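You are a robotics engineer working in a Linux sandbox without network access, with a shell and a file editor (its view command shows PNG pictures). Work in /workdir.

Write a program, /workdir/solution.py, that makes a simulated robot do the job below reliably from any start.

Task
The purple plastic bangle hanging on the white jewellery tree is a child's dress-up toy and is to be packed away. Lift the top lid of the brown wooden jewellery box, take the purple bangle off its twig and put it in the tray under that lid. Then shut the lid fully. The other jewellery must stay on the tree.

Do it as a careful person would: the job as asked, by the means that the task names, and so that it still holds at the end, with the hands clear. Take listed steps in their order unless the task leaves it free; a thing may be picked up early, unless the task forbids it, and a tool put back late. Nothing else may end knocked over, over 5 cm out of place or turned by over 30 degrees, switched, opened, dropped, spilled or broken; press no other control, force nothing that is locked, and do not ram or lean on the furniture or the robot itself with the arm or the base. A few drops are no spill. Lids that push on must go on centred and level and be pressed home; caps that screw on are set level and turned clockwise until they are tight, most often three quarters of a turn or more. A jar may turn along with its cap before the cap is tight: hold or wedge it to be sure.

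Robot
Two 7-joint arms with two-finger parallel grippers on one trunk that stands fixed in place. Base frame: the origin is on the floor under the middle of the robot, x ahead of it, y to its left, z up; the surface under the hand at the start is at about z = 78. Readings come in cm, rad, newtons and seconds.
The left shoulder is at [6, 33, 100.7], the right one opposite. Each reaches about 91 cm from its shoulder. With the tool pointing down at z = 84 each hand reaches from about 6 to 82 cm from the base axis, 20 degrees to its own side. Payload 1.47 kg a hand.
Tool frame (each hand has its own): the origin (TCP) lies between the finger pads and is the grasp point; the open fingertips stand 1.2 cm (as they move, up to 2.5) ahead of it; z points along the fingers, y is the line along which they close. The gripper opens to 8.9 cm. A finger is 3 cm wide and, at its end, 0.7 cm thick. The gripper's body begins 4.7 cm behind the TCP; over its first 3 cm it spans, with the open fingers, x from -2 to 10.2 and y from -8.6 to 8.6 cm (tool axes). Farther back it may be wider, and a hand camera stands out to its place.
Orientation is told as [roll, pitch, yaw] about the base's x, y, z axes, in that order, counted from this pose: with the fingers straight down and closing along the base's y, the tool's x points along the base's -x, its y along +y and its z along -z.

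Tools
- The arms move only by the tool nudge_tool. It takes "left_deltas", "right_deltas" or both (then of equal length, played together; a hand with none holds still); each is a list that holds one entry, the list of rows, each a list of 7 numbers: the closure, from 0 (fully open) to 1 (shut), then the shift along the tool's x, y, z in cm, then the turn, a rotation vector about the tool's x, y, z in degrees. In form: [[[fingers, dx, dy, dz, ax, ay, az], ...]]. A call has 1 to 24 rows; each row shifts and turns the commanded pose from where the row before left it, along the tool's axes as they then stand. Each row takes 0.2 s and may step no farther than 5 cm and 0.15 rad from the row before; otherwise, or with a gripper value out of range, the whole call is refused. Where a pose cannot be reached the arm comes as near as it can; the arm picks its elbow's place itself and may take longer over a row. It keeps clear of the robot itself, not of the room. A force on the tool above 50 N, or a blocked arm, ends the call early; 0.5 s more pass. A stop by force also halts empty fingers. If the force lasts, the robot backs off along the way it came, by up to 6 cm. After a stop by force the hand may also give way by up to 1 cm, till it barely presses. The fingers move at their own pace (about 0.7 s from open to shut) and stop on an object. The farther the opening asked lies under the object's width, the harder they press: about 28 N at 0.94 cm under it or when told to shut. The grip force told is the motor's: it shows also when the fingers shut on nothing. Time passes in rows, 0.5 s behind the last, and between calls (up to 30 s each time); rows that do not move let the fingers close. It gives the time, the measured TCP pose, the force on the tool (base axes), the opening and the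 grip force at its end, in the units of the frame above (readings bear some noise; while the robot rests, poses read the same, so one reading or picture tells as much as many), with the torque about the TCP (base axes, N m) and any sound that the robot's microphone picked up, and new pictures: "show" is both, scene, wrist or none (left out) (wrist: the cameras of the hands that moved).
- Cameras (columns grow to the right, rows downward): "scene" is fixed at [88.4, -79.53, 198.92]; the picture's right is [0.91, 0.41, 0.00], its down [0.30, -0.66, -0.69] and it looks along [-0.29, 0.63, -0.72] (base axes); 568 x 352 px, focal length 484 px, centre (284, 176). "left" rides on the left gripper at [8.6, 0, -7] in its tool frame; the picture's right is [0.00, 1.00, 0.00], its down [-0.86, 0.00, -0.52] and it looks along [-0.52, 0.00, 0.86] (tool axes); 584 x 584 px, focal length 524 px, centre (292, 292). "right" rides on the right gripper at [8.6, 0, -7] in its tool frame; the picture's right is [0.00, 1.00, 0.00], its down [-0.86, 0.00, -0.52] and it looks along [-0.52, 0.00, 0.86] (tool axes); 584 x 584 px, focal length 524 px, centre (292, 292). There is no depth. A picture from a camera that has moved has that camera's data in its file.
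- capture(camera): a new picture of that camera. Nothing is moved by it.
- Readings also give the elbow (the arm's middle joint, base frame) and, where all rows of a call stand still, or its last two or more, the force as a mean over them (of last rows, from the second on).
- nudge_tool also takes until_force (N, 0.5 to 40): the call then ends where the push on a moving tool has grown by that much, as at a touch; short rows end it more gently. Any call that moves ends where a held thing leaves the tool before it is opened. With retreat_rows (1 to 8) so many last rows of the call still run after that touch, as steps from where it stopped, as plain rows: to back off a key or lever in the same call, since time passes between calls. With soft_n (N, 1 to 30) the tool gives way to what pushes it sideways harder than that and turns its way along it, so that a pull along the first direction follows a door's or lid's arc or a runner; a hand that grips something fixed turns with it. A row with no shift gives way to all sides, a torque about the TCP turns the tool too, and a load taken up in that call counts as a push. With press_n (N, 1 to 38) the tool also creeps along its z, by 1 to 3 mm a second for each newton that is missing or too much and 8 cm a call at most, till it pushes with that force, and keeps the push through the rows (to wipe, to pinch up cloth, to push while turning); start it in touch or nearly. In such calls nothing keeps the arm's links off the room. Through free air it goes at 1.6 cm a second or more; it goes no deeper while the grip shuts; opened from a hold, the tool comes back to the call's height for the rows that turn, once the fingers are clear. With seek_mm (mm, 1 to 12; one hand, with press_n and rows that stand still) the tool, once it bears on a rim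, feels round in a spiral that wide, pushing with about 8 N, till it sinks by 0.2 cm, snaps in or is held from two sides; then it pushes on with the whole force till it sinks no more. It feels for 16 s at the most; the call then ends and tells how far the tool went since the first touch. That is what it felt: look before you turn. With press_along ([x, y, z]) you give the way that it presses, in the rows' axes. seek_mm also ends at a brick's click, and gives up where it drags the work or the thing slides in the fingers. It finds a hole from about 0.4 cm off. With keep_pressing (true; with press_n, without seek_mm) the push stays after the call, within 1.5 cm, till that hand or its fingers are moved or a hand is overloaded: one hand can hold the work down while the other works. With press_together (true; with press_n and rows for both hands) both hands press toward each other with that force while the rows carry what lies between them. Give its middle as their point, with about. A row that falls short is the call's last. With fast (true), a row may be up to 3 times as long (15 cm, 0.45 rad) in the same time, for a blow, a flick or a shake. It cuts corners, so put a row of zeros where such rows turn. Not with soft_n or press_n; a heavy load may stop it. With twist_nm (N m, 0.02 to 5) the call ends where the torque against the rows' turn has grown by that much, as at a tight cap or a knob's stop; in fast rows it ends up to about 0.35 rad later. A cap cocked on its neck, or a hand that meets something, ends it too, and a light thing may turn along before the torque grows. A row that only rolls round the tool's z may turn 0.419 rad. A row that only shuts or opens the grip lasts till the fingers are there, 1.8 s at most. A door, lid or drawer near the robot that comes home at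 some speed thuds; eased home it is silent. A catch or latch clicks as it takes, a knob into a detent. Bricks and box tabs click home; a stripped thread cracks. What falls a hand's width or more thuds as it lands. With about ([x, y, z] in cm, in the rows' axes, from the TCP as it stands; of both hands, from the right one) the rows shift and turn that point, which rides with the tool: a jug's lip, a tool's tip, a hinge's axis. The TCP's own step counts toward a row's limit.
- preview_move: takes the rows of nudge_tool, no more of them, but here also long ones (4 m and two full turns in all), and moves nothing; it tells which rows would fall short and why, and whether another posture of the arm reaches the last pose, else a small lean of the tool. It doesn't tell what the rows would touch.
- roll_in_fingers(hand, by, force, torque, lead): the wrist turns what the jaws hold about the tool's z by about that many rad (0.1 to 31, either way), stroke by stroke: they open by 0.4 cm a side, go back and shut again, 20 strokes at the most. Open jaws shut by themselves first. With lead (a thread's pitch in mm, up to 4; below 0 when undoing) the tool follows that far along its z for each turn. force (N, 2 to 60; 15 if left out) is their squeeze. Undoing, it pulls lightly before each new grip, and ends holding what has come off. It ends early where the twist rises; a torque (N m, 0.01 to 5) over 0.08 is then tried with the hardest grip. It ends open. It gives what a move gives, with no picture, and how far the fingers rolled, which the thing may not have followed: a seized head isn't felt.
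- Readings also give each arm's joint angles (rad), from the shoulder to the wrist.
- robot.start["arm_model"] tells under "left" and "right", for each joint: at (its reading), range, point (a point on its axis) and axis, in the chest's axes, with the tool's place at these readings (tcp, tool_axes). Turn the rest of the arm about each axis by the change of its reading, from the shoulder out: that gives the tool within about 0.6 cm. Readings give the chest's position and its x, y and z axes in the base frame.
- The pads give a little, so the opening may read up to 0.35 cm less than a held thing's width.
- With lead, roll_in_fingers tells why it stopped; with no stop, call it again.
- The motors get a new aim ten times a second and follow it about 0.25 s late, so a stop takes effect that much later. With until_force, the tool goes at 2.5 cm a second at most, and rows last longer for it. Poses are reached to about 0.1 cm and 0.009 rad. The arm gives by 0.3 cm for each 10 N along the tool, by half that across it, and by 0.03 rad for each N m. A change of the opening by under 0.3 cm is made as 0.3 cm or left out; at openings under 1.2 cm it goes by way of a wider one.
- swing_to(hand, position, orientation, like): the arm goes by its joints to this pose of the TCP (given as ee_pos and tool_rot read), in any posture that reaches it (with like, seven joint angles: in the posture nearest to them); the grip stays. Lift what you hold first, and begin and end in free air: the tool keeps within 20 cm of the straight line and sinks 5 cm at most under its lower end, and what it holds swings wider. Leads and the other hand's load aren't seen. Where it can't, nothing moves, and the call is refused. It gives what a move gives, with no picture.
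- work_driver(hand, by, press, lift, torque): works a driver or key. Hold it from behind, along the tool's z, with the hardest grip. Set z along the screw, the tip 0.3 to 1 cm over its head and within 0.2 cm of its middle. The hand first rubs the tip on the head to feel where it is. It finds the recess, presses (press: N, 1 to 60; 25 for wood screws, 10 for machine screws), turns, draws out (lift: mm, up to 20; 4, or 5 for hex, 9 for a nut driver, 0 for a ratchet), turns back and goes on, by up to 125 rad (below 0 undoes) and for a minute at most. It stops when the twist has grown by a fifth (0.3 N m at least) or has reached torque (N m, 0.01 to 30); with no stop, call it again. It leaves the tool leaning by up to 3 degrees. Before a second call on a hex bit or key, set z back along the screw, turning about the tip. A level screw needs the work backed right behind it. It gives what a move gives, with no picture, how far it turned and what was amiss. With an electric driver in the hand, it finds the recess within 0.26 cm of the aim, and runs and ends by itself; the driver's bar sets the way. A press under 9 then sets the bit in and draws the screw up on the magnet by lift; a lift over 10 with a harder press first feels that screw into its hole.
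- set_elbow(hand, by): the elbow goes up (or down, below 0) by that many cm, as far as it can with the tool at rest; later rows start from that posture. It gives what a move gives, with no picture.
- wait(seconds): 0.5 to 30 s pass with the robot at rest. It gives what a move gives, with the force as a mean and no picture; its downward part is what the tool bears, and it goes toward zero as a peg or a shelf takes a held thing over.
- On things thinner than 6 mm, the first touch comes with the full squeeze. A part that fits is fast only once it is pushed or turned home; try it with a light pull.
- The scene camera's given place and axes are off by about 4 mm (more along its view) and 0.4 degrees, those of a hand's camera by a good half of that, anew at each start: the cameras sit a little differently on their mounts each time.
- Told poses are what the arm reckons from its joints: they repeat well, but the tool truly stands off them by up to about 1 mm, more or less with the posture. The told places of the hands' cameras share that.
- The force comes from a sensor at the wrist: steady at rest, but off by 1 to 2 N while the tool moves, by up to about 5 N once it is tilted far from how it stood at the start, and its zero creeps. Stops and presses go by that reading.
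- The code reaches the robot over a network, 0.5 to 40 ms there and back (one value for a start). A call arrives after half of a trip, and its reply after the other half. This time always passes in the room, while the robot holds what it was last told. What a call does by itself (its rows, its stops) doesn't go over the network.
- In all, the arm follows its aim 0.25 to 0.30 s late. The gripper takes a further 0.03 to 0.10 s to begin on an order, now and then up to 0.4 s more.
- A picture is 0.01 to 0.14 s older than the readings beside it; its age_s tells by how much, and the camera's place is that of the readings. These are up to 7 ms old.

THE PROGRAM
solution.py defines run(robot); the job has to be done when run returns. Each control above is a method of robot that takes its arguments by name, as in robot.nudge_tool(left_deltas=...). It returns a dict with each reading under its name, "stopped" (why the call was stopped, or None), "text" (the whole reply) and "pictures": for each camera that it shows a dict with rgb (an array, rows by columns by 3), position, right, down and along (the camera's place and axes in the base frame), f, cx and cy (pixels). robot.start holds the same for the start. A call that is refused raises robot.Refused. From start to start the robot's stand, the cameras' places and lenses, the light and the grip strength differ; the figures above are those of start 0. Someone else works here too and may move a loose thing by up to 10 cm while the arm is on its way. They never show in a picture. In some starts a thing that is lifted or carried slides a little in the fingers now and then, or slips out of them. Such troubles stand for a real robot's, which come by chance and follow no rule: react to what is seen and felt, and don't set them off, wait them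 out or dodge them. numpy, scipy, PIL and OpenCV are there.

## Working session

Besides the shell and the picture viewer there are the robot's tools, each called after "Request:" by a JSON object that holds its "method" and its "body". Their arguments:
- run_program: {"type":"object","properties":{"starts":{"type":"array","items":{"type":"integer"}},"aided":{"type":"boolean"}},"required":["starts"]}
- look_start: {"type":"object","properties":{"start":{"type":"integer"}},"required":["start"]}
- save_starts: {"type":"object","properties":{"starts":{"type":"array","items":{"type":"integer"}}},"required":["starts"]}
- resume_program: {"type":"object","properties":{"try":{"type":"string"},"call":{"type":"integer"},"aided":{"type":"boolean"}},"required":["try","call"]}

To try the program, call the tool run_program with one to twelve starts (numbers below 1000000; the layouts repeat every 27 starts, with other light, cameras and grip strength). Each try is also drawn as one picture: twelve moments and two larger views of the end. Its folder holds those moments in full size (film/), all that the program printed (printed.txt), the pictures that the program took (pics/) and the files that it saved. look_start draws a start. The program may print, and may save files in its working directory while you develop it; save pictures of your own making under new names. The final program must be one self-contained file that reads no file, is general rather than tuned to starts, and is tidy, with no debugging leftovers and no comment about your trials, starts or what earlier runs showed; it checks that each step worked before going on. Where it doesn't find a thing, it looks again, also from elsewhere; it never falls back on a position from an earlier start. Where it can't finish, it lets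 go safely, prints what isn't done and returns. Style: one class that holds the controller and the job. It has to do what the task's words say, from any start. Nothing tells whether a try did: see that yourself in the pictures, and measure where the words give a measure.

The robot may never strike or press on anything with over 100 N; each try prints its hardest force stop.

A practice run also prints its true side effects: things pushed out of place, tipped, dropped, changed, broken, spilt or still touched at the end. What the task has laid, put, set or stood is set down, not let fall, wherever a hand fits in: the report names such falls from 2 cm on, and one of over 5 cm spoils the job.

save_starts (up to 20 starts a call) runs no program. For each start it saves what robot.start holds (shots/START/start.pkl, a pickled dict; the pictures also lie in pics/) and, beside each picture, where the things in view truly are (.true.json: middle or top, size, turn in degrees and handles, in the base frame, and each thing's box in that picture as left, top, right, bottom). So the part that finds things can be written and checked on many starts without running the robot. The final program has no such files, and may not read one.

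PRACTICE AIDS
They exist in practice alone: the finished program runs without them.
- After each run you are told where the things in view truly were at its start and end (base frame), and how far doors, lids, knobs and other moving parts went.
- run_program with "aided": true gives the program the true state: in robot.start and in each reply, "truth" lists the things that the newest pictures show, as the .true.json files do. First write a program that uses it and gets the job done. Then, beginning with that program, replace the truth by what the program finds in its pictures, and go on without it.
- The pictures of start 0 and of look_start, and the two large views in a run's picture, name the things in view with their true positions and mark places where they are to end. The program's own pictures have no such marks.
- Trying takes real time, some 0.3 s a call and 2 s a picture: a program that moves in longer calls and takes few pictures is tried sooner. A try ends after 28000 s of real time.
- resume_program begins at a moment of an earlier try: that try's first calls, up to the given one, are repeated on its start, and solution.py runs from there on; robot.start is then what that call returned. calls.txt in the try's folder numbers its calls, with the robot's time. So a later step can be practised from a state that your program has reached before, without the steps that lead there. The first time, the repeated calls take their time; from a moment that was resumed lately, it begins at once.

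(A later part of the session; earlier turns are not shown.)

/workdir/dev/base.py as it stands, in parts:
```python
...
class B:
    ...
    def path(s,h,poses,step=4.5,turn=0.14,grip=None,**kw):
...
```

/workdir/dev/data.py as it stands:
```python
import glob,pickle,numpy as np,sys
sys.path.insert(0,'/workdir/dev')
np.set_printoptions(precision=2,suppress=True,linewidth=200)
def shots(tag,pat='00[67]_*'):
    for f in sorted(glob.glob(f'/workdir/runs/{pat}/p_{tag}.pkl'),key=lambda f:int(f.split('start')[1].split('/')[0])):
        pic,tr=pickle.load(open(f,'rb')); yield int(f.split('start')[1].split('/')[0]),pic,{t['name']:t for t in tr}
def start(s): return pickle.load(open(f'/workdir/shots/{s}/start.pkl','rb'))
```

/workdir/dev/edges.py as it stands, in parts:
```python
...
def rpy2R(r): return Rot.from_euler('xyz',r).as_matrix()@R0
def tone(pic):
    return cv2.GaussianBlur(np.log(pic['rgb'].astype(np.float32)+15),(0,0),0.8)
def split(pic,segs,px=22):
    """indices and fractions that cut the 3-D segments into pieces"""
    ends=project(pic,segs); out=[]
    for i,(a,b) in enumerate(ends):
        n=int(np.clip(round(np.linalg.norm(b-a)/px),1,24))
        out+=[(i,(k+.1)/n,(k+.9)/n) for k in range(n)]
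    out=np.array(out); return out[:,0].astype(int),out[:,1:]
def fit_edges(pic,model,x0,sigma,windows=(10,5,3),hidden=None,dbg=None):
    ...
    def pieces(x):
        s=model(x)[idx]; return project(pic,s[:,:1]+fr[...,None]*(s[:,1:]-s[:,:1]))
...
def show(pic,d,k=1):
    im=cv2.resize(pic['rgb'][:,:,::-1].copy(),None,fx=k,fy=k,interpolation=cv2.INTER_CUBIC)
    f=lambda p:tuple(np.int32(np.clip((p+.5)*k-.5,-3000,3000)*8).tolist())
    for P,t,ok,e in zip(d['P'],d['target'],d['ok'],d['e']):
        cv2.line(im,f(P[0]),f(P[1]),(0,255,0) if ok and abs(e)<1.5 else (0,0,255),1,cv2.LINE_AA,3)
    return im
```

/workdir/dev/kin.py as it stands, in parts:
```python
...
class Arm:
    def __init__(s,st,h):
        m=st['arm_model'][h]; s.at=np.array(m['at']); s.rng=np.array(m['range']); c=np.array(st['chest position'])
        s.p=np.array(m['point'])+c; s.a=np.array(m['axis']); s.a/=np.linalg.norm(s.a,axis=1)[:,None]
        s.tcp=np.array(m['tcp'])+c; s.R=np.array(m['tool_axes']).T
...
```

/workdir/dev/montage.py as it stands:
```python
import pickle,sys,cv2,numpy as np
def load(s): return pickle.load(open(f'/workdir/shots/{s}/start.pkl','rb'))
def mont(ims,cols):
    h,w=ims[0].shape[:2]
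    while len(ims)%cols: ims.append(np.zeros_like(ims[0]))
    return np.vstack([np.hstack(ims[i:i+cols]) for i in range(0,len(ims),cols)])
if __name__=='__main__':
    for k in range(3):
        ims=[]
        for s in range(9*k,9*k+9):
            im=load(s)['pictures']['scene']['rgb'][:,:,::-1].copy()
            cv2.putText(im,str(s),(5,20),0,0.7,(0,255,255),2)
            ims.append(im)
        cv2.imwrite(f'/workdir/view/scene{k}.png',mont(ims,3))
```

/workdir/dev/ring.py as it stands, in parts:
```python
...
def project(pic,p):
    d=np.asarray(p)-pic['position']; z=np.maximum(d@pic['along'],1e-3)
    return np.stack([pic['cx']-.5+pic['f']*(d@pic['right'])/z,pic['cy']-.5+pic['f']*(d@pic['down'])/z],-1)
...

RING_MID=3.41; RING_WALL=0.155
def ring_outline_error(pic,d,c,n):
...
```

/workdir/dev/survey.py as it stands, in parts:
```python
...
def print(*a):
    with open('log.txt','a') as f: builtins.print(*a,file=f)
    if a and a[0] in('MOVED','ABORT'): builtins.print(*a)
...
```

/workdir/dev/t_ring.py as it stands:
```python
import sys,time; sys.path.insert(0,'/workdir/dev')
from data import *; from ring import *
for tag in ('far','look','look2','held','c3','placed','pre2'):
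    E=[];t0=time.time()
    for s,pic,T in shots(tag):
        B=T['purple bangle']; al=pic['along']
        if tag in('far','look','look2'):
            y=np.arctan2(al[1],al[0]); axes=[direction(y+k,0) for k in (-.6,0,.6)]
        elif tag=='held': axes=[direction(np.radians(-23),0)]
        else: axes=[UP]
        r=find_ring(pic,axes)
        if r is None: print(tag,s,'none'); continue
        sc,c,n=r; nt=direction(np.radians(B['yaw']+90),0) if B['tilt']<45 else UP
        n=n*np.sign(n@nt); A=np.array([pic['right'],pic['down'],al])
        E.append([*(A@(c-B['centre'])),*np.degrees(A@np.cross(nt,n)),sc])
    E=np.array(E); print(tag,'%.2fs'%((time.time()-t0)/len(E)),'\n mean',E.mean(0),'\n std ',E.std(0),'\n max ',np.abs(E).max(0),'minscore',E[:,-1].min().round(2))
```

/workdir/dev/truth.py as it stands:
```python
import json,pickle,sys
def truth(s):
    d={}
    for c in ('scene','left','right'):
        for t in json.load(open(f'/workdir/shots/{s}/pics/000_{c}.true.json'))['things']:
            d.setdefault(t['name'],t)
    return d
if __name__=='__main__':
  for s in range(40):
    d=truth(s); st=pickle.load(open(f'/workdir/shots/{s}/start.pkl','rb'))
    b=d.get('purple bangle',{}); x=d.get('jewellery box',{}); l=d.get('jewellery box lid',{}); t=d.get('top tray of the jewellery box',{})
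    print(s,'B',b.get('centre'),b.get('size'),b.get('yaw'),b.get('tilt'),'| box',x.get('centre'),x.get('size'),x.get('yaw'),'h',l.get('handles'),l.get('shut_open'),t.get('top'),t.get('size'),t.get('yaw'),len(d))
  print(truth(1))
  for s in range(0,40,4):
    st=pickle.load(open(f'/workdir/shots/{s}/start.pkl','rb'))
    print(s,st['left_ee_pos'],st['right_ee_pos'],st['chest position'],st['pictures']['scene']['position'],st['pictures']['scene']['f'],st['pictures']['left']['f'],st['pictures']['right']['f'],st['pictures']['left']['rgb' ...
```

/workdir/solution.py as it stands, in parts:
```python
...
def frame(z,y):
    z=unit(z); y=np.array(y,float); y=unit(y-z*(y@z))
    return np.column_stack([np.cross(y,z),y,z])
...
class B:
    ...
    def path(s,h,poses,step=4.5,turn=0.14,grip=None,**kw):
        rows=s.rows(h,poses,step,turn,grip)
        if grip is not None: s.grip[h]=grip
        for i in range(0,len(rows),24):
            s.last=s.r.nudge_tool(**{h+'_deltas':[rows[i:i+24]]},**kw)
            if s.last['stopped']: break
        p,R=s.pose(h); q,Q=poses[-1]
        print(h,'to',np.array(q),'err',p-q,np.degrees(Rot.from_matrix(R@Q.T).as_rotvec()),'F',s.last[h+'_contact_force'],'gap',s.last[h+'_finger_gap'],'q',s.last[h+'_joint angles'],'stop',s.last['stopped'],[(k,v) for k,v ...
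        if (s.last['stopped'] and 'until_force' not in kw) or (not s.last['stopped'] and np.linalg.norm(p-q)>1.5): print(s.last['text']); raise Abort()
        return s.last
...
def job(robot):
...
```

View /workdir/view/a.png

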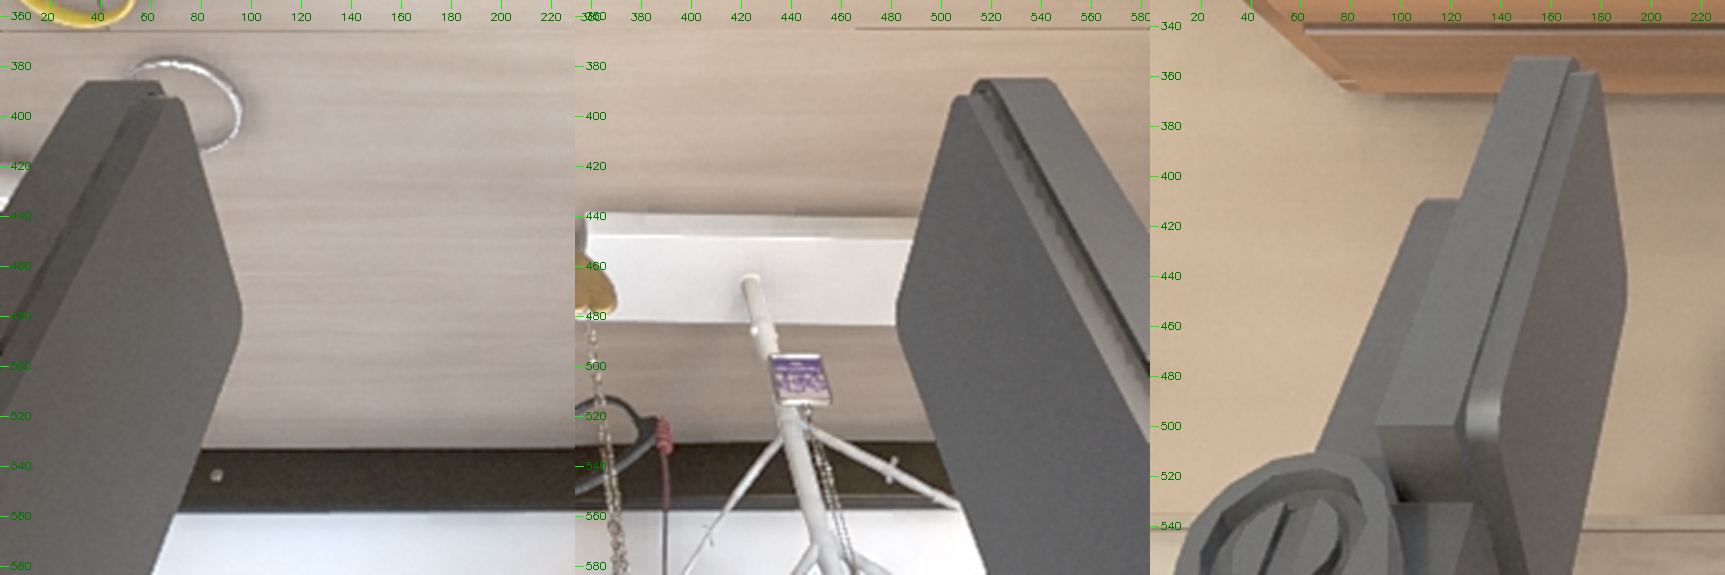

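```bash
cd /workdir; cat > dev/box.py <<'E'
import numpy as np, cv2, itertools
from edges import *
def cuboid_edges(lo,hi):
    c=np.array(list(itertools.product(*zip(lo,hi))),float)
    return np.array([(c[i],c[i|b]) for i in range(8) for b in (1,2,4) if not i&b])
def flat(e,z): return e[(e[:,:,2]==z).all(1)]
HINGE=np.array([7.6,0,90.4])
LID=((-7.55,-12,90.4),(7.5,12,91.4)); TAB=((-9.2,-1.6,90.7),(-7.55,1.6,91.1))
BODY=((-7.5,-12,78),(7.5,12,90.4)); TRAY=((-6.5,-11,87.4),(6.5,11,90.4))
def lid_turn(p,th): return HINGE+(p-HINGE)@Rot.from_rotvec([0,th,0]).as_matrix().T
def to_base(p,x): return p@Rot.from_rotvec([0,0,x[3]]).as_matrix().T+x[:3]
def hits(o,P,lo,hi):
    """entry and exit fractions along o->P"""
    d=P-o; d=np.where(np.abs(d)<1e-9,1e-9,d); a,b=(np.array(lo)-o)/d,(np.array(hi)-o)/d
    return np.minimum(a,b).max(-1),np.maximum(a,b).min(-1)
def box_model(pic,x,LID=LID,TAB=TAB):
    """visible edge pieces in the box's own frame"""
    lid=np.vstack([cuboid_edges(*LID),cuboid_edges(*TAB)]); body=np.vstack([flat(cuboid_edges(*BODY),90.4),cuboid_edges(*TRAY)])
    if x[4]<0.1: lid=lid[(lid[:,:,2]>90.4).all(1)]
    E=np.vstack([lid,body]); onlid=np.arange(len(E))<len(lid); tab=onlid&(np.abs(E[:,0,1])<2)
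    place=lambda E,on,x:to_base(np.where(on[:,None,None],lid_turn(E,x[4]),E),x)
    idx,fr=split(pic,place(E,onlid,x)); E=E[idx][:,:1]+fr[...,None]*(E[idx][:,1:]-E[idx][:,:1]); onlid=onlid[idx]; tab=tab[idx]
    o=(pic['position']-x[:3])@Rot.from_rotvec([0,0,x[3]]).as_matrix()
    M=np.where(onlid[:,None],lid_turn(E.mean(1),x[4]),E.mean(1)); keep=np.ones(len(E),bool)
    for lo,hi in (LID,TAB):
        a,b=hits(lid_turn(o,-x[4]),lid_turn(M,-x[4]),lo,hi); keep&=~((b-a>1e-4)&(a<.999)&(b>0))
    a,b=hits(o,M,*BODY); ta,tb=hits(o,M,*TRAY)
    keep&=~((b-a>1e-4)&(a<.999)&(b>0))|((ta<=a+1e-4)&(tb>.999))
    P=project(pic,place(E,onlid,x)); keep&=np.linalg.norm(P[:,1]-P[:,0],axis=1)>6
    E,onlid,tab=E[keep],onlid[keep],tab[keep]
    return (lambda x:place(E,onlid,x)),tab
def finger_mask(pic,gap):
    v,u=np.indices(pic['rgb'].shape[:2])
    return (v>335)&(np.abs(u-pic['cx'])>(gap/2-.4)*pic['f']/13.5-np.maximum(v-480,0)*.1)
def edge_maps(pic,hidden,slack):
    img=tone(pic); gx,gy=[cv2.Sobel(img,cv2.CV_32F,*d,scale=.25) for d in ((1,0),(0,1))]; maps=[]
    for a in np.arange(12)*np.pi/12:
        k=np.zeros((11,11),np.float32); t=np.array([np.cos(a),np.sin(a)])
        cv2.line(k,tuple(np.int32(np.round(5-5*t))),tuple(np.int32(np.round(5+5*t))),1)
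        g=np.linalg.norm(cv2.filter2D(gy*np.float32(t[0])-gx*np.float32(t[1]),-1,k/k.sum()),axis=2)
        g=cv2.blur(cv2.dilate(g/(g+.06),np.ones((slack,slack))),(3,3))
        g-=.6*cv2.blur(g,(61,61)); g[hidden]=g.mean(); maps.append(np.pad(g,1,constant_values=g.mean()))
    return np.array(maps)
def edge_scores(pic,maps,pieces,weights,shifts):
    P=project(pic,pieces); d=P[:,1]-P[:,0]; k=np.int32(np.round(np.arctan2(d[:,1],d[:,0])/np.pi*12))%12
    A=np.float32([pic['right'],pic['down'],pic['along']])
    c=np.float32((pieces.mean(1)-pic['position'])@A.T)[None]+np.float32(shifts@A.T)[:,None]
    s=np.float32(pic['f'])/np.maximum(c[...,2],1)
    u=np.int32(np.clip(c[...,0]*s+pic['cx']+1,0,maps.shape[2]-1)); v=np.int32(np.clip(c[...,1]*s+pic['cy']+1,0,maps.shape[1]-1))
    return maps[k,v,u]@weights/weights.sum()
def locate_box(pic,gap,x0,reach,turn,sig_th=1e-3,dbg=None,sig_z=.1):
    hidden=finger_mask(pic,gap); maps=edge_maps(pic,hidden,5)
    model,tab=box_model(pic,x0); w=np.where(tab,3.,1)
    step=5*np.linalg.norm(model(x0).mean((0,1))-pic['position'])/pic['f']
    g=np.arange(-reach,reach+step,step); S=np.array([(a,b,0) for a in g for b in g]); C=[]
    for a in np.arange(-turn,turn+1e-6,step/10):
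        x=x0+[0,0,0,a,0]; sc=edge_scores(pic,maps,model(x),w,S); i=np.argmax(sc); C.append((sc[i],x+[*S[i],0,0]))
    C.sort(key=lambda c:-c[0]); best=None
    for sc,x in C[:3]:
        model,tab=box_model(pic,x); d={}
        x,q=fit_edges(pic,model,x,np.array([1,1,sig_z,.1,sig_th]),(6,4,2.5),hidden,d)
        if best is None or q>best[1]: best=(x,q,sc,d)
    if dbg is not None: dbg.update(best[3])
    return best[:3]
FING=dict(zt=1.2,xs=1.5,xf=1.5,th=.7,zf=1.1)
def finger_model(p,R,gap,k=FING):
    y=gap/2
    E=np.array([[(-1.1,y,k['zt']),(1,y,k['zt'])],[(-k['xs'],y,.8),(-k['xs'],y,-.9)],[(k['xf'],y+k['th'],.8),(k['xf'],y+k['th'],.2)],[(k['xf'],y+.2,k['zf']),(k['xf'],y+.6,k['zf'])]])
    return p+np.vstack([E,E*[1,-1,1]])@R.T
def calibrate(pic,p,R,gap,k=FING,dbg=None):
    E=finger_model(p,R,gap,k); idx,fr=split(pic,E,12); Pc=E[idx][:,:1]+fr[...,None]*(E[idx][:,1:]-E[idx][:,:1])
    g=np.arange(-.7,.71,.07); S=np.array(list(itertools.product(g,g,g)))
    sc=edge_scores(pic,edge_maps(pic,np.zeros(pic['rgb'].shape[:2],bool),3),Pc,np.ones(len(Pc)),S@R.T)
    x,q=fit_edges(pic,lambda x:E+R@x,S[np.argmax(sc)],np.full(3,.5),(5,3,2.5),dbg=dbg)
    return -x,q
E
cat > dev/t_cal.py <<'E'
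import sys,time; sys.path.insert(0,'/workdir/dev')
from data import *; from box import *
import pickle
out={};res=[]
for s in range(40):
    st=start(s)
    for h in ('left','right'):
        pic=st['pictures'][h]; R=rpy2R(st[h+'_tool_rot']); p=pic['position']-R@[8.57,0,-6.98]; d={}
        x,q=calibrate(pic,p,R,8.88,dbg=d); out[s,h]=(x,q)
        res.append([np.median(d['e'][d['idx']==i]) for i in range(8)])
X=np.array([v[0] for v in out.values()]); Q=np.array([v[1] for v in out.values()])
print(X.mean(0),X.std(0),np.abs(X).max(0),np.sort(Q)[:10]); print(np.mean(res,0),np.std(res,0))
pickle.dump(out,open('/workdir/dev/cal.pkl','wb'))
E
time python3 dev/t_cal.py
```

```text
[-0.1  -0.    0.07] [0.18 0.15 0.22] [0.48 0.36 0.6 ] [0.72 0.82 0.82 0.82 0.88 0.88 0.89 0.89 0.89 0.89]
[-0.15 -0.59  0.62  0.31  0.04  0.33 -0.57 -0.7 ] [0.16 0.41 0.53 0.67 0.21 0.37 0.38 0.54]
real	0m13.679s
user	0m12.454s
sys	0m0.992s
```

```bash
cd /workdir; cat > dev/t_box.py <<'E'
import sys,time; sys.path.insert(0,'/workdir/dev')
from data import *; from box import *
from truth import truth
from montage import mont
import pickle
cal=pickle.load(open('/workdir/dev/cal.pkl','rb'))
CR=np.array([[0,1,0],[-.856,0,-.517],[-.517,0,.856]])
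def fix(pic,s,h):
    R=np.array([pic['right'],pic['down'],pic['along']]).T@CR; pic=dict(pic); pic['position']=pic['position']+R@cal[s,h][0]; return pic
def truex(T):
    L=T['jewellery box lid']; ax=np.array(L['axis']); yaw=np.arctan2(-ax[0],ax[1]); c=np.array(L['pivot'])-7.6*np.cross(ax,UP)
    return np.array([c[0],c[1],0,yaw,np.radians(L['now'])])
if __name__=='__main__':
  ims=[]; rng=np.random.default_rng(0)
  for tag,h,gap,reach,turn in (('start','right',8.9,20,.5),('pre0','right',8.9,12,.3),('pre','right',4.9,2,.06),('pre2','right',4.9,12,.3),('placed','left',8.5,12,.3),('end','right',4.9,3,.1)):
    if len(sys.argv)>1 and tag not in sys.argv: continue
    it=[(s,start(s)['pictures'][h],truth(s)) for s in range(20)] if tag=='start' else list(shots(tag))
    E=[];t0=time.time()
    for j,(s,pic,T) in enumerate(it):
        xt=truex(T); x0=xt+rng.uniform(-1,1,5)*[reach*.5,reach*.5,0,turn*.5,0]; d={}
        pic=fix(pic,s,h)
        x,q,sc=locate_box(pic,gap,x0,reach,turn,dbg=d,sig_z=.03)
        E.append([*(x-xt)[:3],*np.degrees((x-xt)[3:]),q,sc])
        if j==1: ims.append(show(pic,d))
        if np.abs(E[-1][:2]).max()>.5: print('BAD',tag,s,np.array(E[-1]))
    E=np.array(E); print(tag,'%.2fs'%((time.time()-t0)/len(E)),'\n med',np.median(E,0),'\n std ',E.std(0),'\n max ',np.abs(E).max(0),'min',E[:,-2:].min(0))
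  cv2.imwrite('/workdir/view/a.png',mont(ims,3))
E
python3 dev/t_box.py
```

```text
start 0.49s 
 med [ 0.02 -0.06 -0.02 -0.03 -0.    0.88  0.48] 
 std  [0.13 0.15 0.01 0.14 0.   0.04 0.03] 
 max  [0.25 0.44 0.04 0.36 0.   0.97 0.53] min [0.8 0.4]
pre0 0.50s 
 med [-0.04 -0.05 -0.11 -0.01 -0.    0.91  0.48] 
 std  [0.09 0.1  0.08 0.16 0.01 0.06 0.04] 
 max  [0.25 0.23 0.29 0.31 0.02 0.96 0.58] min [0.72 0.42]
pre 0.26s 
 med [-0.06 -0.05 -0.01  0.   -0.    0.78  0.4 ] 
 std  [0.06 0.11 0.01 0.15 0.   0.05 0.01] 
 max  [0.19 0.27 0.05 0.27 0.01 0.88 0.42] min [0.68 0.39]
pre2 1.24s 
 med [-0.07 -0.04 -0.    0.    0.03  0.72  0.36] 
 std  [0.07 0.09 0.01 0.22 0.14 0.05 0.03] 
 max  [0.28 0.18 0.02 0.42 0.43 0.84 0.38] min [0.65 0.3 ]
BAD placed 4 [ 0.17 -0.89  0.17 -0.05 -0.    0.7   0.26]
BAD placed 9 [ 0.11 -0.87  0.13 -0.12 -0.    0.67  0.24]
placed 6.36s 
 med [ 0.08 -0.    0.17 -0.03 -0.    0.69  0.25] 
 std  [0.11 0.33 0.06 0.29 0.   0.03 0.01] 
 max  [0.24 0.89 0.29 0.64 0.   0.73 0.26] min [0.61 0.23]
end 0.25s 
 med [-0.06 -0.02 -0.09 -0.11 -0.    0.9   0.46] 
 std  [0.13 0.11 0.06 0.22 0.01 0.07 0.04] 
 max  [0.48 0.22 0.22 0.56 0.02 0.95 0.56] min [0.73 0.43]
```

View /workdir/view/a.png

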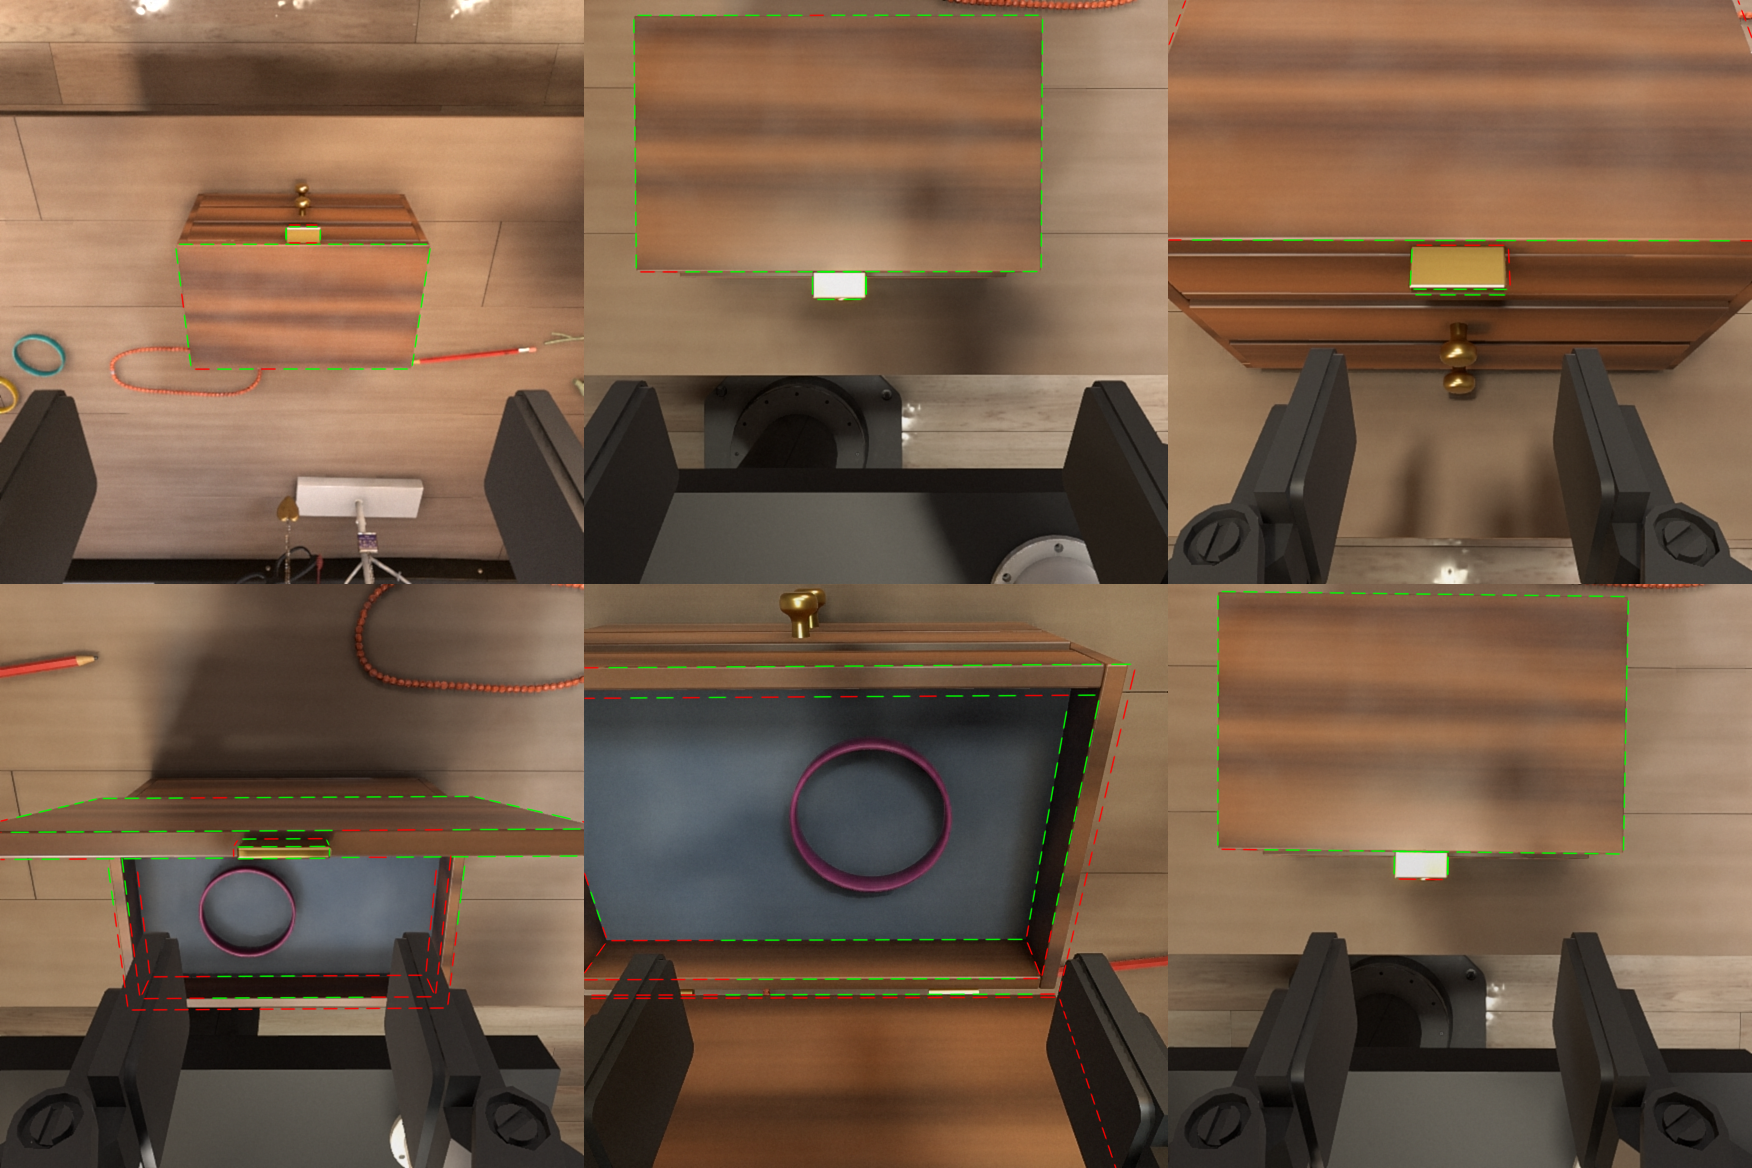

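```bash
cd /workdir; sed -i 's/TRAY=((-6.5,-11,87.4),(6.5,11,90.4))/TRAY=((-6.7,-11.2,87.4),(6.7,11.2,90.4))/; s/LID=((-7.55,-12,90.4),(7.5,12,91.4)); TAB=((-9.2,-1.6,90.7),(-7.55,1.6,91.1))/LID=((-7.5,-12,90.4),(7.5,12,91.4)); TAB=((-9.2,-1.6,90.7),(-7.5,1.6,91.1))/' dev/box.py
cat > dev/t_dims.py <<'E'
import sys,time; sys.path.insert(0,'/workdir/dev')
from t_box import *
import box
# dims as extra parameters
names=['lidfront','lidback','lidside','lidtop','tabfront','tabside','tabtop','tabbot','trayx','trayy','floor']
for tag,h,gap in (('pre0','right',8.9),('pre','right',4.9),('pre2','right',4.9),('placed','left',8.5)):
    E=[]
    for s,pic,T in shots(tag):
        pic=fix(pic,s,h); xt=truex(T)
        x,q,sc=locate_box(pic,gap,xt,.3,.01,sig_z=.03)
        model,tab=box_model(pic,x); cl=model.__closure__; fv=dict(zip(model.__code__.co_freevars,[c.cell_contents for c in cl]))
        E0,on,place=fv['E'],fv['onlid'],fv['place']
        def m(y):
            E1=E0.copy(); d=y[5:]; L=(on&~tab)[:,None]; Tb=tab[:,None]; Bd=~on[:,None]
            X,Y,Z=E0[...,0],E0[...,1],E0[...,2]; eq=np.isclose
            E1[...,0]+=d[0]*(on[:,None]&eq(X,-7.5))+d[1]*(L&eq(X,7.5))+d[4]*(Tb&eq(X,-9.2))+d[8]*np.sign(X)*(Bd&eq(abs(X),6.7))
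            E1[...,1]+=np.sign(Y)*(d[2]*(L&eq(abs(Y),12))+d[5]*(Tb&eq(abs(Y),1.6))+d[9]*(Bd&eq(abs(Y),11.2)))
            E1[...,2]+=d[3]*(L&eq(Z,91.4))+d[6]*(Tb&eq(Z,91.1))+d[7]*(Tb&eq(Z,90.7))+d[10]*(Bd&eq(Z,87.4))
            return place(E1,on,y[:5])
        y,q=fit_edges(pic,m,np.r_[x,np.zeros(11)],np.r_[1,1,.01,.1,1e-3,np.full(11,.1)],(6,4,2.5),finger_mask(pic,gap))
        E.append([*(y[:3]-xt[:3]),*y[5:],q])
    print(tag,dict(zip(['x','y','z']+names+['q'],np.median(E,0).round(2).tolist())))
E
python3 dev/t_dims.py
sed -i 's/^RING_MID=3.41; RING_WALL=0.155/RING_MID=3.47; RING_WALL=0.12/' dev/ring.py
sed -i 's/^from data import \*; from ring import \*/from data import *; from ring import *; from t_box import fix/; s/^        B=T\[.purple bangle.\]; al=/        pic=fix(pic,s,"right" if tag=="pre2" else "left"); B=T["purple bangle"]; al=/' dev/t_ring.py; python3 dev/t_ring.py | grep -v max
```

```text
pre0 {'x': -0.02, 'y': -0.05, 'z': -0.1, 'lidfront': -0.03, 'lidback': -0.03, 'lidside': -0.01, 'lidtop': -0.01, 'tabfront': 0.07, 'tabside': -0.05, 'tabtop': -0.02, 'tabbot': 0.01, 'trayx': 0.0, 'trayy': 0.0, 'floor': 0.0, 'q': 0.95}
pre {'x': -0.14, 'y': -0.06, 'z': -0.01, 'lidfront': -0.03, 'lidback': -0.0, 'lidside': -0.06, 'lidtop': 0.07, 'tabfront': 0.12, 'tabside': -0.06, 'tabtop': -0.01, 'tabbot': -0.09, 'trayx': 0.0, 'trayy': 0.0, 'floor': 0.0, 'q': 0.98}
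pre2 {'x': -0.02, 'y': -0.01, 'z': -0.11, 'lidfront': -0.09, 'lidback': 0.03, 'lidside': 0.02, 'lidtop': -0.1, 'tabfront': 0.02, 'tabside': -0.06, 'tabtop': -0.08, 'tabbot': -0.04, 'trayx': 0.03, 'trayy': -0.02, 'floor': 0.13, 'q': 0.92}
placed {'x': 0.1, 'y': -0.1, 'z': -0.07, 'lidfront': 0.0, 'lidback': -0.03, 'lidside': 0.0, 'lidtop': -0.0, 'tabfront': -0.0, 'tabside': 0.0, 'tabtop': -0.0, 'tabbot': 0.0, 'trayx': 0.03, 'trayy': 0.05, 'floor': -0.08, 'q': 0.91}
far 0.16s 
 mean [-0.03  0.13  0.04  2.09 -0.04 -0.15  0.69] 
 std  [0.13 0.09 0.1  0.9  0.3  0.22 0.15] 
look 0.40s 
 mean [ 0.    0.12 -0.02  2.41 -0.03 -0.02  0.8 ] 
 std  [0.11 0.06 0.05 0.21 0.15 0.09 0.04] 
look2 0.17s 
 mean [-0.    0.1   0.01  2.15 -0.02 -0.01  0.86] 
 std  [0.1  0.05 0.06 0.17 0.2  0.12 0.03] 
held 0.09s 
 mean [ 0.01  0.1   0.03  2.38 -0.33 -0.2   0.84] 
 std  [0.13 0.07 0.08 0.33 0.27 0.18 0.04] 
c3 0.08s 
 mean [ 0.03  0.02  0.22  1.47 -0.38 -0.24  0.87] 
 std  [0.06 0.06 0.08 0.43 0.52 0.31 0.01] 
placed 0.07s 
 mean [0.02 0.07 0.08 1.25 0.47 0.28 0.85] 
 std  [0.06 0.08 0.07 0.42 0.35 0.21 0.02] 
pre2 0.07s 
 mean [-0.03  0.15  0.1   0.6   0.04  0.02  0.83] 
 std  [0.11 0.11 0.08 0.79 0.24 0.09 0.04] 
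```

```bash
cd /workdir; cat > dev/main.py <<'E'
"""Packs the purple bangle from the jewellery tree into the top tray of the jewellery box.

The right hand works the lid by its brass tab, the left hand carries the bangle.
Lengths are in cm and angles in degrees.

A hand pose is (x, y, z, azimuth, tilt), the jaws closing along a level line: azimuth is the
side on which the hand's camera sits, tilt lifts the fingers from straight down toward that side.
A box pose is (x, y, table height, yaw, lid angle).
"""
import itertools

import cv2
import numpy as np
from scipy.optimize import least_squares
from scipy.spatial.transform import Rotation

LEFT, RIGHT = "left", "right"
UP = np.array([0.0, 0.0, 1.0])
TABLE = 78.0

# The gripper, in its tool frame.
WIDEST = 8.88
CAMERA = np.array([8.57, 0.0, -6.98])
CAMERA_AXES = np.array([[0.0, 1.0, 0.0], [-0.856, 0.0, -0.517], [-0.517, 0.0, 0.856]])
SIGHT = np.array([-0.40, 0.0, 0.92])  # a line of sight that passes above the fingers
HAND_PARTS = (((-1.5, 4.4, -2.0), (1.5, 5.4, 1.5)), ((-1.5, -5.4, -2.0), (1.5, -4.4, 1.5)),
              ((-2.0, -7.5, -4.7), (2.0, 7.5, -2.5)), ((-2.0, -8.6, -8.0), (2.0, 8.6, -4.7)),
              ((2.0, -5.0, -12.0), (11.0, 5.0, -4.7)), ((-6.5, -6.0, -28.0), (6.5, 6.0, -8.0)))

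# The box's parts as (low corner, high corner): x runs from the tab to the hinge, z from the table.
BODY = ((-7.5, -12.0, 0.0), (7.5, 12.0, 12.4))
TRAY = ((-6.7, -11.2, 9.4), (6.7, 11.2, 12.4))
LID = ((-7.5, -12.0, 12.4), (7.5, 12.0, 13.4))
TAB = ((-9.12, -1.55, 12.65), (-7.5, 1.55, 13.08))
HINGE = np.array([7.6, 0.0, 12.4])
TAB_GRIP = np.array([-8.6, 0.0, 12.9])
TAB_WIDTH = 3.2
LID_OPEN = 98.0

# The bangle: outer width, radius of its middle line, half its wall, half its band.
BANGLE_WIDTH, BANGLE_RADIUS, BANGLE_WALL, BANGLE_BAND = 7.13, 3.47, 0.12, 0.6


def unit(v):
    return v / np.linalg.norm(v, axis=-1, keepdims=True)


def turn(axis, angle):
    return Rotation.from_euler(axis, angle, degrees=True).as_matrix()


def bearing(v):
    return np.degrees(np.arctan2(v[1], v[0]))


def wrap(angle):
    return (angle + 180.0) % 360.0 - 180.0


def tool_axes(azimuth, tilt):
    return turn("z", azimuth) @ turn("y", -tilt) @ np.diag([1.0, -1.0, -1.0])


def shifted(pose, back=0.0, up=0.0):
    """The hand pose drawn back along its fingers and raised."""
    return np.r_[pose[:3] - back * tool_axes(*pose[3:])[:, 2] + up * UP, pose[3:]]


def view_pose(target, azimuth, tilt, distance):
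    """The hand pose from which its camera sees the target at that distance."""
    return np.r_[target - tool_axes(azimuth, tilt) @ (CAMERA + distance * SIGHT), azimuth, tilt]


def fingertip_lead(gap):
    """How far the fingertips stand ahead of the TCP; they swing on links 5.5 cm long."""
    return np.sqrt(5.5 ** 2 - (gap / 2 - 0.89) ** 2) - 3.0


def box_to_base(points, box):
    return np.asarray(points) @ turn("z", box[3]).T + box[:3]


def base_to_box(points, box):
    return (points - box[:3]) @ turn("z", box[3])


def with_lid(points, angle):
    return HINGE + (points - HINGE) @ turn("y", angle).T


def cuboid_edges(low, high):
    corners = np.array(list(itertools.product(*zip(low, high))))
    return np.array([(corners[i], corners[i | b]) for i in range(8) for b in (1, 2, 4) if not i & b])


def cuboid_distance(points, low, high):
    outside = np.maximum(np.subtract(low, points), np.subtract(points, high))
    return np.linalg.norm(np.maximum(outside, 0), axis=-1) + np.minimum(outside.max(-1), 0)


def cuboid_crossing(eye, points, low, high):
    """Where the lines from the eye (0) to the points (1) enter and leave a cuboid."""
    way = np.where(np.abs(points - eye) < 1e-9, 1e-9, points - eye)
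    a, b = (low - eye) / way, (high - eye) / way
    return np.minimum(a, b).max(-1), np.maximum(a, b).min(-1)


def circle(axis, count):
    """Unit vectors evenly spaced round an axis."""
    a = unit(np.cross(axis, np.eye(3)[np.argmin(np.abs(axis))]))
    t = np.linspace(0, 2 * np.pi, count, endpoint=False)[:, None]
    return np.cos(t) * a + np.sin(t) * np.cross(axis, a)


def project(picture, points):
    way = points - picture["position"]
    scale = picture["f"] / np.maximum(way @ picture["along"], 1e-3)
    return np.stack([picture["cx"] - 0.5 + scale * (way @ picture["right"]),
                     picture["cy"] - 0.5 + scale * (way @ picture["down"])], -1)


def rays(picture, pixels):
    across = (np.asarray(pixels) + 0.5 - (picture["cx"], picture["cy"])) / picture["f"]
    return unit(picture["along"] + across @ np.array([picture["right"], picture["down"]]))


class BanglePacker:
    """The controller and the job. A step that goes wrong raises RuntimeError and is tried anew."""

    def __init__(self, robot):
        self.robot = robot
        self.reading = robot.start
        self.opening = {LEFT: WIDEST, RIGHT: WIDEST}
        self.mount = {LEFT: None, RIGHT: None}
        self.box = None
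        self.twig = None
        self.on_tab = False

    # ------------------------------------------------------------------ the job

    def run(self):
        steps = (("open the lid", self.open_lid),
                 ("put the bangle in the tray", self.pack_bangle),
                 ("shut the lid", self.shut_lid))
        for index, (name, step) in enumerate(steps):
            if not self.attempt(name, step, tries=5):
                self.attempt("let go", self.let_go, tries=2)
                print("Not done: " + "; ".join(name for name, _ in steps[index:]) + ".")
                return
        print("Done: the bangle lies in the tray and the lid is shut.")

    def attempt(self, name, step, tries):
        for _ in range(tries):
            try:
                step()
                return True
            except (RuntimeError, self.robot.Refused) as trouble:
                print(f"Trying to {name}: {trouble}")
        return False

    def open_lid(self):
        if self.box is None:
            self.find_box_at_start()
        self.rest_left()
        self.find_box()
        if self.box[4] < LID_OPEN - 5:
            self.grip_tab()
            self.swing_lid(LID_OPEN - 1.5)
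            self.release_tab()
        self.watch_box()

    def pack_bangle(self):
        if not self.holds_bangle():
            centre, axis = self.find_bangle()
            if self.in_tray(centre, axis):
                return
            self.take_bangle(centre, axis)
        self.lay_in_tray()
        seen = self.see_bangle(LEFT)
        self.rest_left()
        if seen is None or not self.in_tray(*seen):
            raise RuntimeError("the bangle is not seen lying in the tray")

    def shut_lid(self):
        self.rest_left()
        self.find_box()
        if self.box[4] > 1.2:
            self.grip_tab()
            self.ease_lid_home()
            self.release_tab()
            self.find_box()
        if self.box[4] > 1.2:
            raise RuntimeError(f"the lid still stands {self.box[4]:.0f} degrees open")

    def let_go(self):
        """Sets down what is held and takes both hands clear."""
        if self.holds_bangle():
            self.rest_left()
            self.set_down(np.r_[self.pose(LEFT)[:2], TABLE, self.pose(LEFT)[3], 0.0])
        self.rest_left()
        self.raise_right()

    # ------------------------------------------------------------------ the lid

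    def tab_pose(self, angle):
        """The grip on the tab's side edges. The hand turns half as far as the lid does."""
        point = box_to_base(with_lid(TAB_GRIP, angle), self.box)
        pose = np.r_[point, self.box[3], 58.0 - 48.0 * angle / LID_OPEN]
        return shifted(pose, back=fingertip_lead(TAB_WIDTH) - 0.5)

    def grip_tab(self):
        for _ in range(4):
            aimed = self.tab_pose(self.box[4])
            self.move(RIGHT, [shifted(aimed, back=6.5)], gap=TAB_WIDTH + 1.8)
            if not self.see_box(RIGHT, reach=2.0, swing=4.0):
                raise RuntimeError("the tab is not where it was seen")
            pose = self.tab_pose(self.box[4])
            if np.linalg.norm(pose[:3] - aimed[:3]) < 0.8:
                break
        else:
            raise RuntimeError("the box does not stay in place")
        self.move(RIGHT, [shifted(pose, back=2.5)], step=2.0)
        self.on_tab = True
        if not self.move(RIGHT, [pose], step=0.4, touch=6.0):
            raise RuntimeError("the fingers met something short of the tab")
        self.set_gap(RIGHT, TAB_WIDTH - 1.0)
        self.check_tab()

    def check_tab(self):
        if abs(self.gap(RIGHT) - TAB_WIDTH) > 0.45:
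            raise RuntimeError("the tab is not in the fingers")

    def lid_arc(self, angle, step):
        count = int(abs(angle - self.box[4]) / step) + 2
        return [self.tab_pose(a) for a in np.linspace(self.box[4], angle, count)[1:]]

    def swing_lid(self, angle):
        """Takes the gripped lid to that angle, in stages, feeling for a jam or a lost grip."""
        stages = int(abs(angle - self.box[4]) / 35) + 2
        for stage in np.linspace(self.box[4], angle, stages)[1:]:
            if not self.move(RIGHT, self.lid_arc(stage, 3.0), touch=18.0):
                raise RuntimeError("the lid resists")
            self.box[4] = stage
            self.check_tab()

    def ease_lid_home(self):
        self.swing_lid(min(self.box[4], 3.0))
        self.move(RIGHT, self.lid_arc(-2.0, 0.3), touch=6.0)
        self.box[4] = 0.0

    def release_tab(self):
        self.set_gap(RIGHT, TAB_WIDTH + 1.8)
        self.move(RIGHT, [shifted(self.pose(RIGHT), back=6.5)], step=2.0)
        self.on_tab = False

    def raise_right(self):
        """Frees the right hand and takes it up to where it clears even the open lid."""
        if self.on_tab:
            if abs(self.gap(RIGHT) - TAB_WIDTH) < 0.45 and self.box[4] < 90:
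                self.attempt("lower the lid", self.ease_lid_home, tries=1)
            self.release_tab()
        pose = self.pose(RIGHT)
        if pose[2] < TABLE + 35:
            self.move(RIGHT, [np.r_[pose[:2], TABLE + 35, pose[3], min(pose[4], 40.0)]])

    # ------------------------------------------------------------------ finding the box

    def find_box_at_start(self):
        for hand in (RIGHT, LEFT):
            picture = self.picture(hand, self.robot.start["pictures"].get(hand))
            self.box = self.box or self.search_box(picture, hand)

    def find_box(self):
        """Looks at the box from above; if it is not there, looks over the table for it."""
        self.raise_right()
        if self.box is not None:
            self.move(RIGHT, [view_pose(self.box[:3] + 13 * UP, self.box[3], 35.0, 37.0)], gap=WIDEST)
            if self.see_box(RIGHT, reach=12.0, swing=20.0):
                return
        for x, y in ((44, -14), (44, 2), (44, -32), (58, -14)):
            self.move(RIGHT, [view_pose(np.array([x, y, TABLE + 13]), 0.0, 42.0, 44.0)], gap=WIDEST)
            box = self.search_box(self.picture(RIGHT), RIGHT)
            if box is not None:
                self.box = box
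                return
        raise RuntimeError("the jewellery box is not to be seen")

    def watch_box(self):
        """Parks the right hand beside the open box and makes sure from there how it stands."""
        for _ in range(2):
            self.move(RIGHT, [view_pose(self.box[:3] + 13 * UP, self.box[3] - 70, -28.0, 43.0)], gap=WIDEST)
            if self.see_box(RIGHT, reach=12.0, swing=20.0) and self.box[4] > LID_OPEN - 5:
                return
            self.rest_left()
            self.find_box()
        raise RuntimeError("the lid does not stand open")

    def see_box(self, hand, reach, swing):
        """Corrects the box pose from a new picture; tells whether the box was there."""
        picture = self.picture(hand)
        angle = self.box[4]
        for lid, far, turned in ((angle, 2.0, 4.0), (angle, reach, swing),
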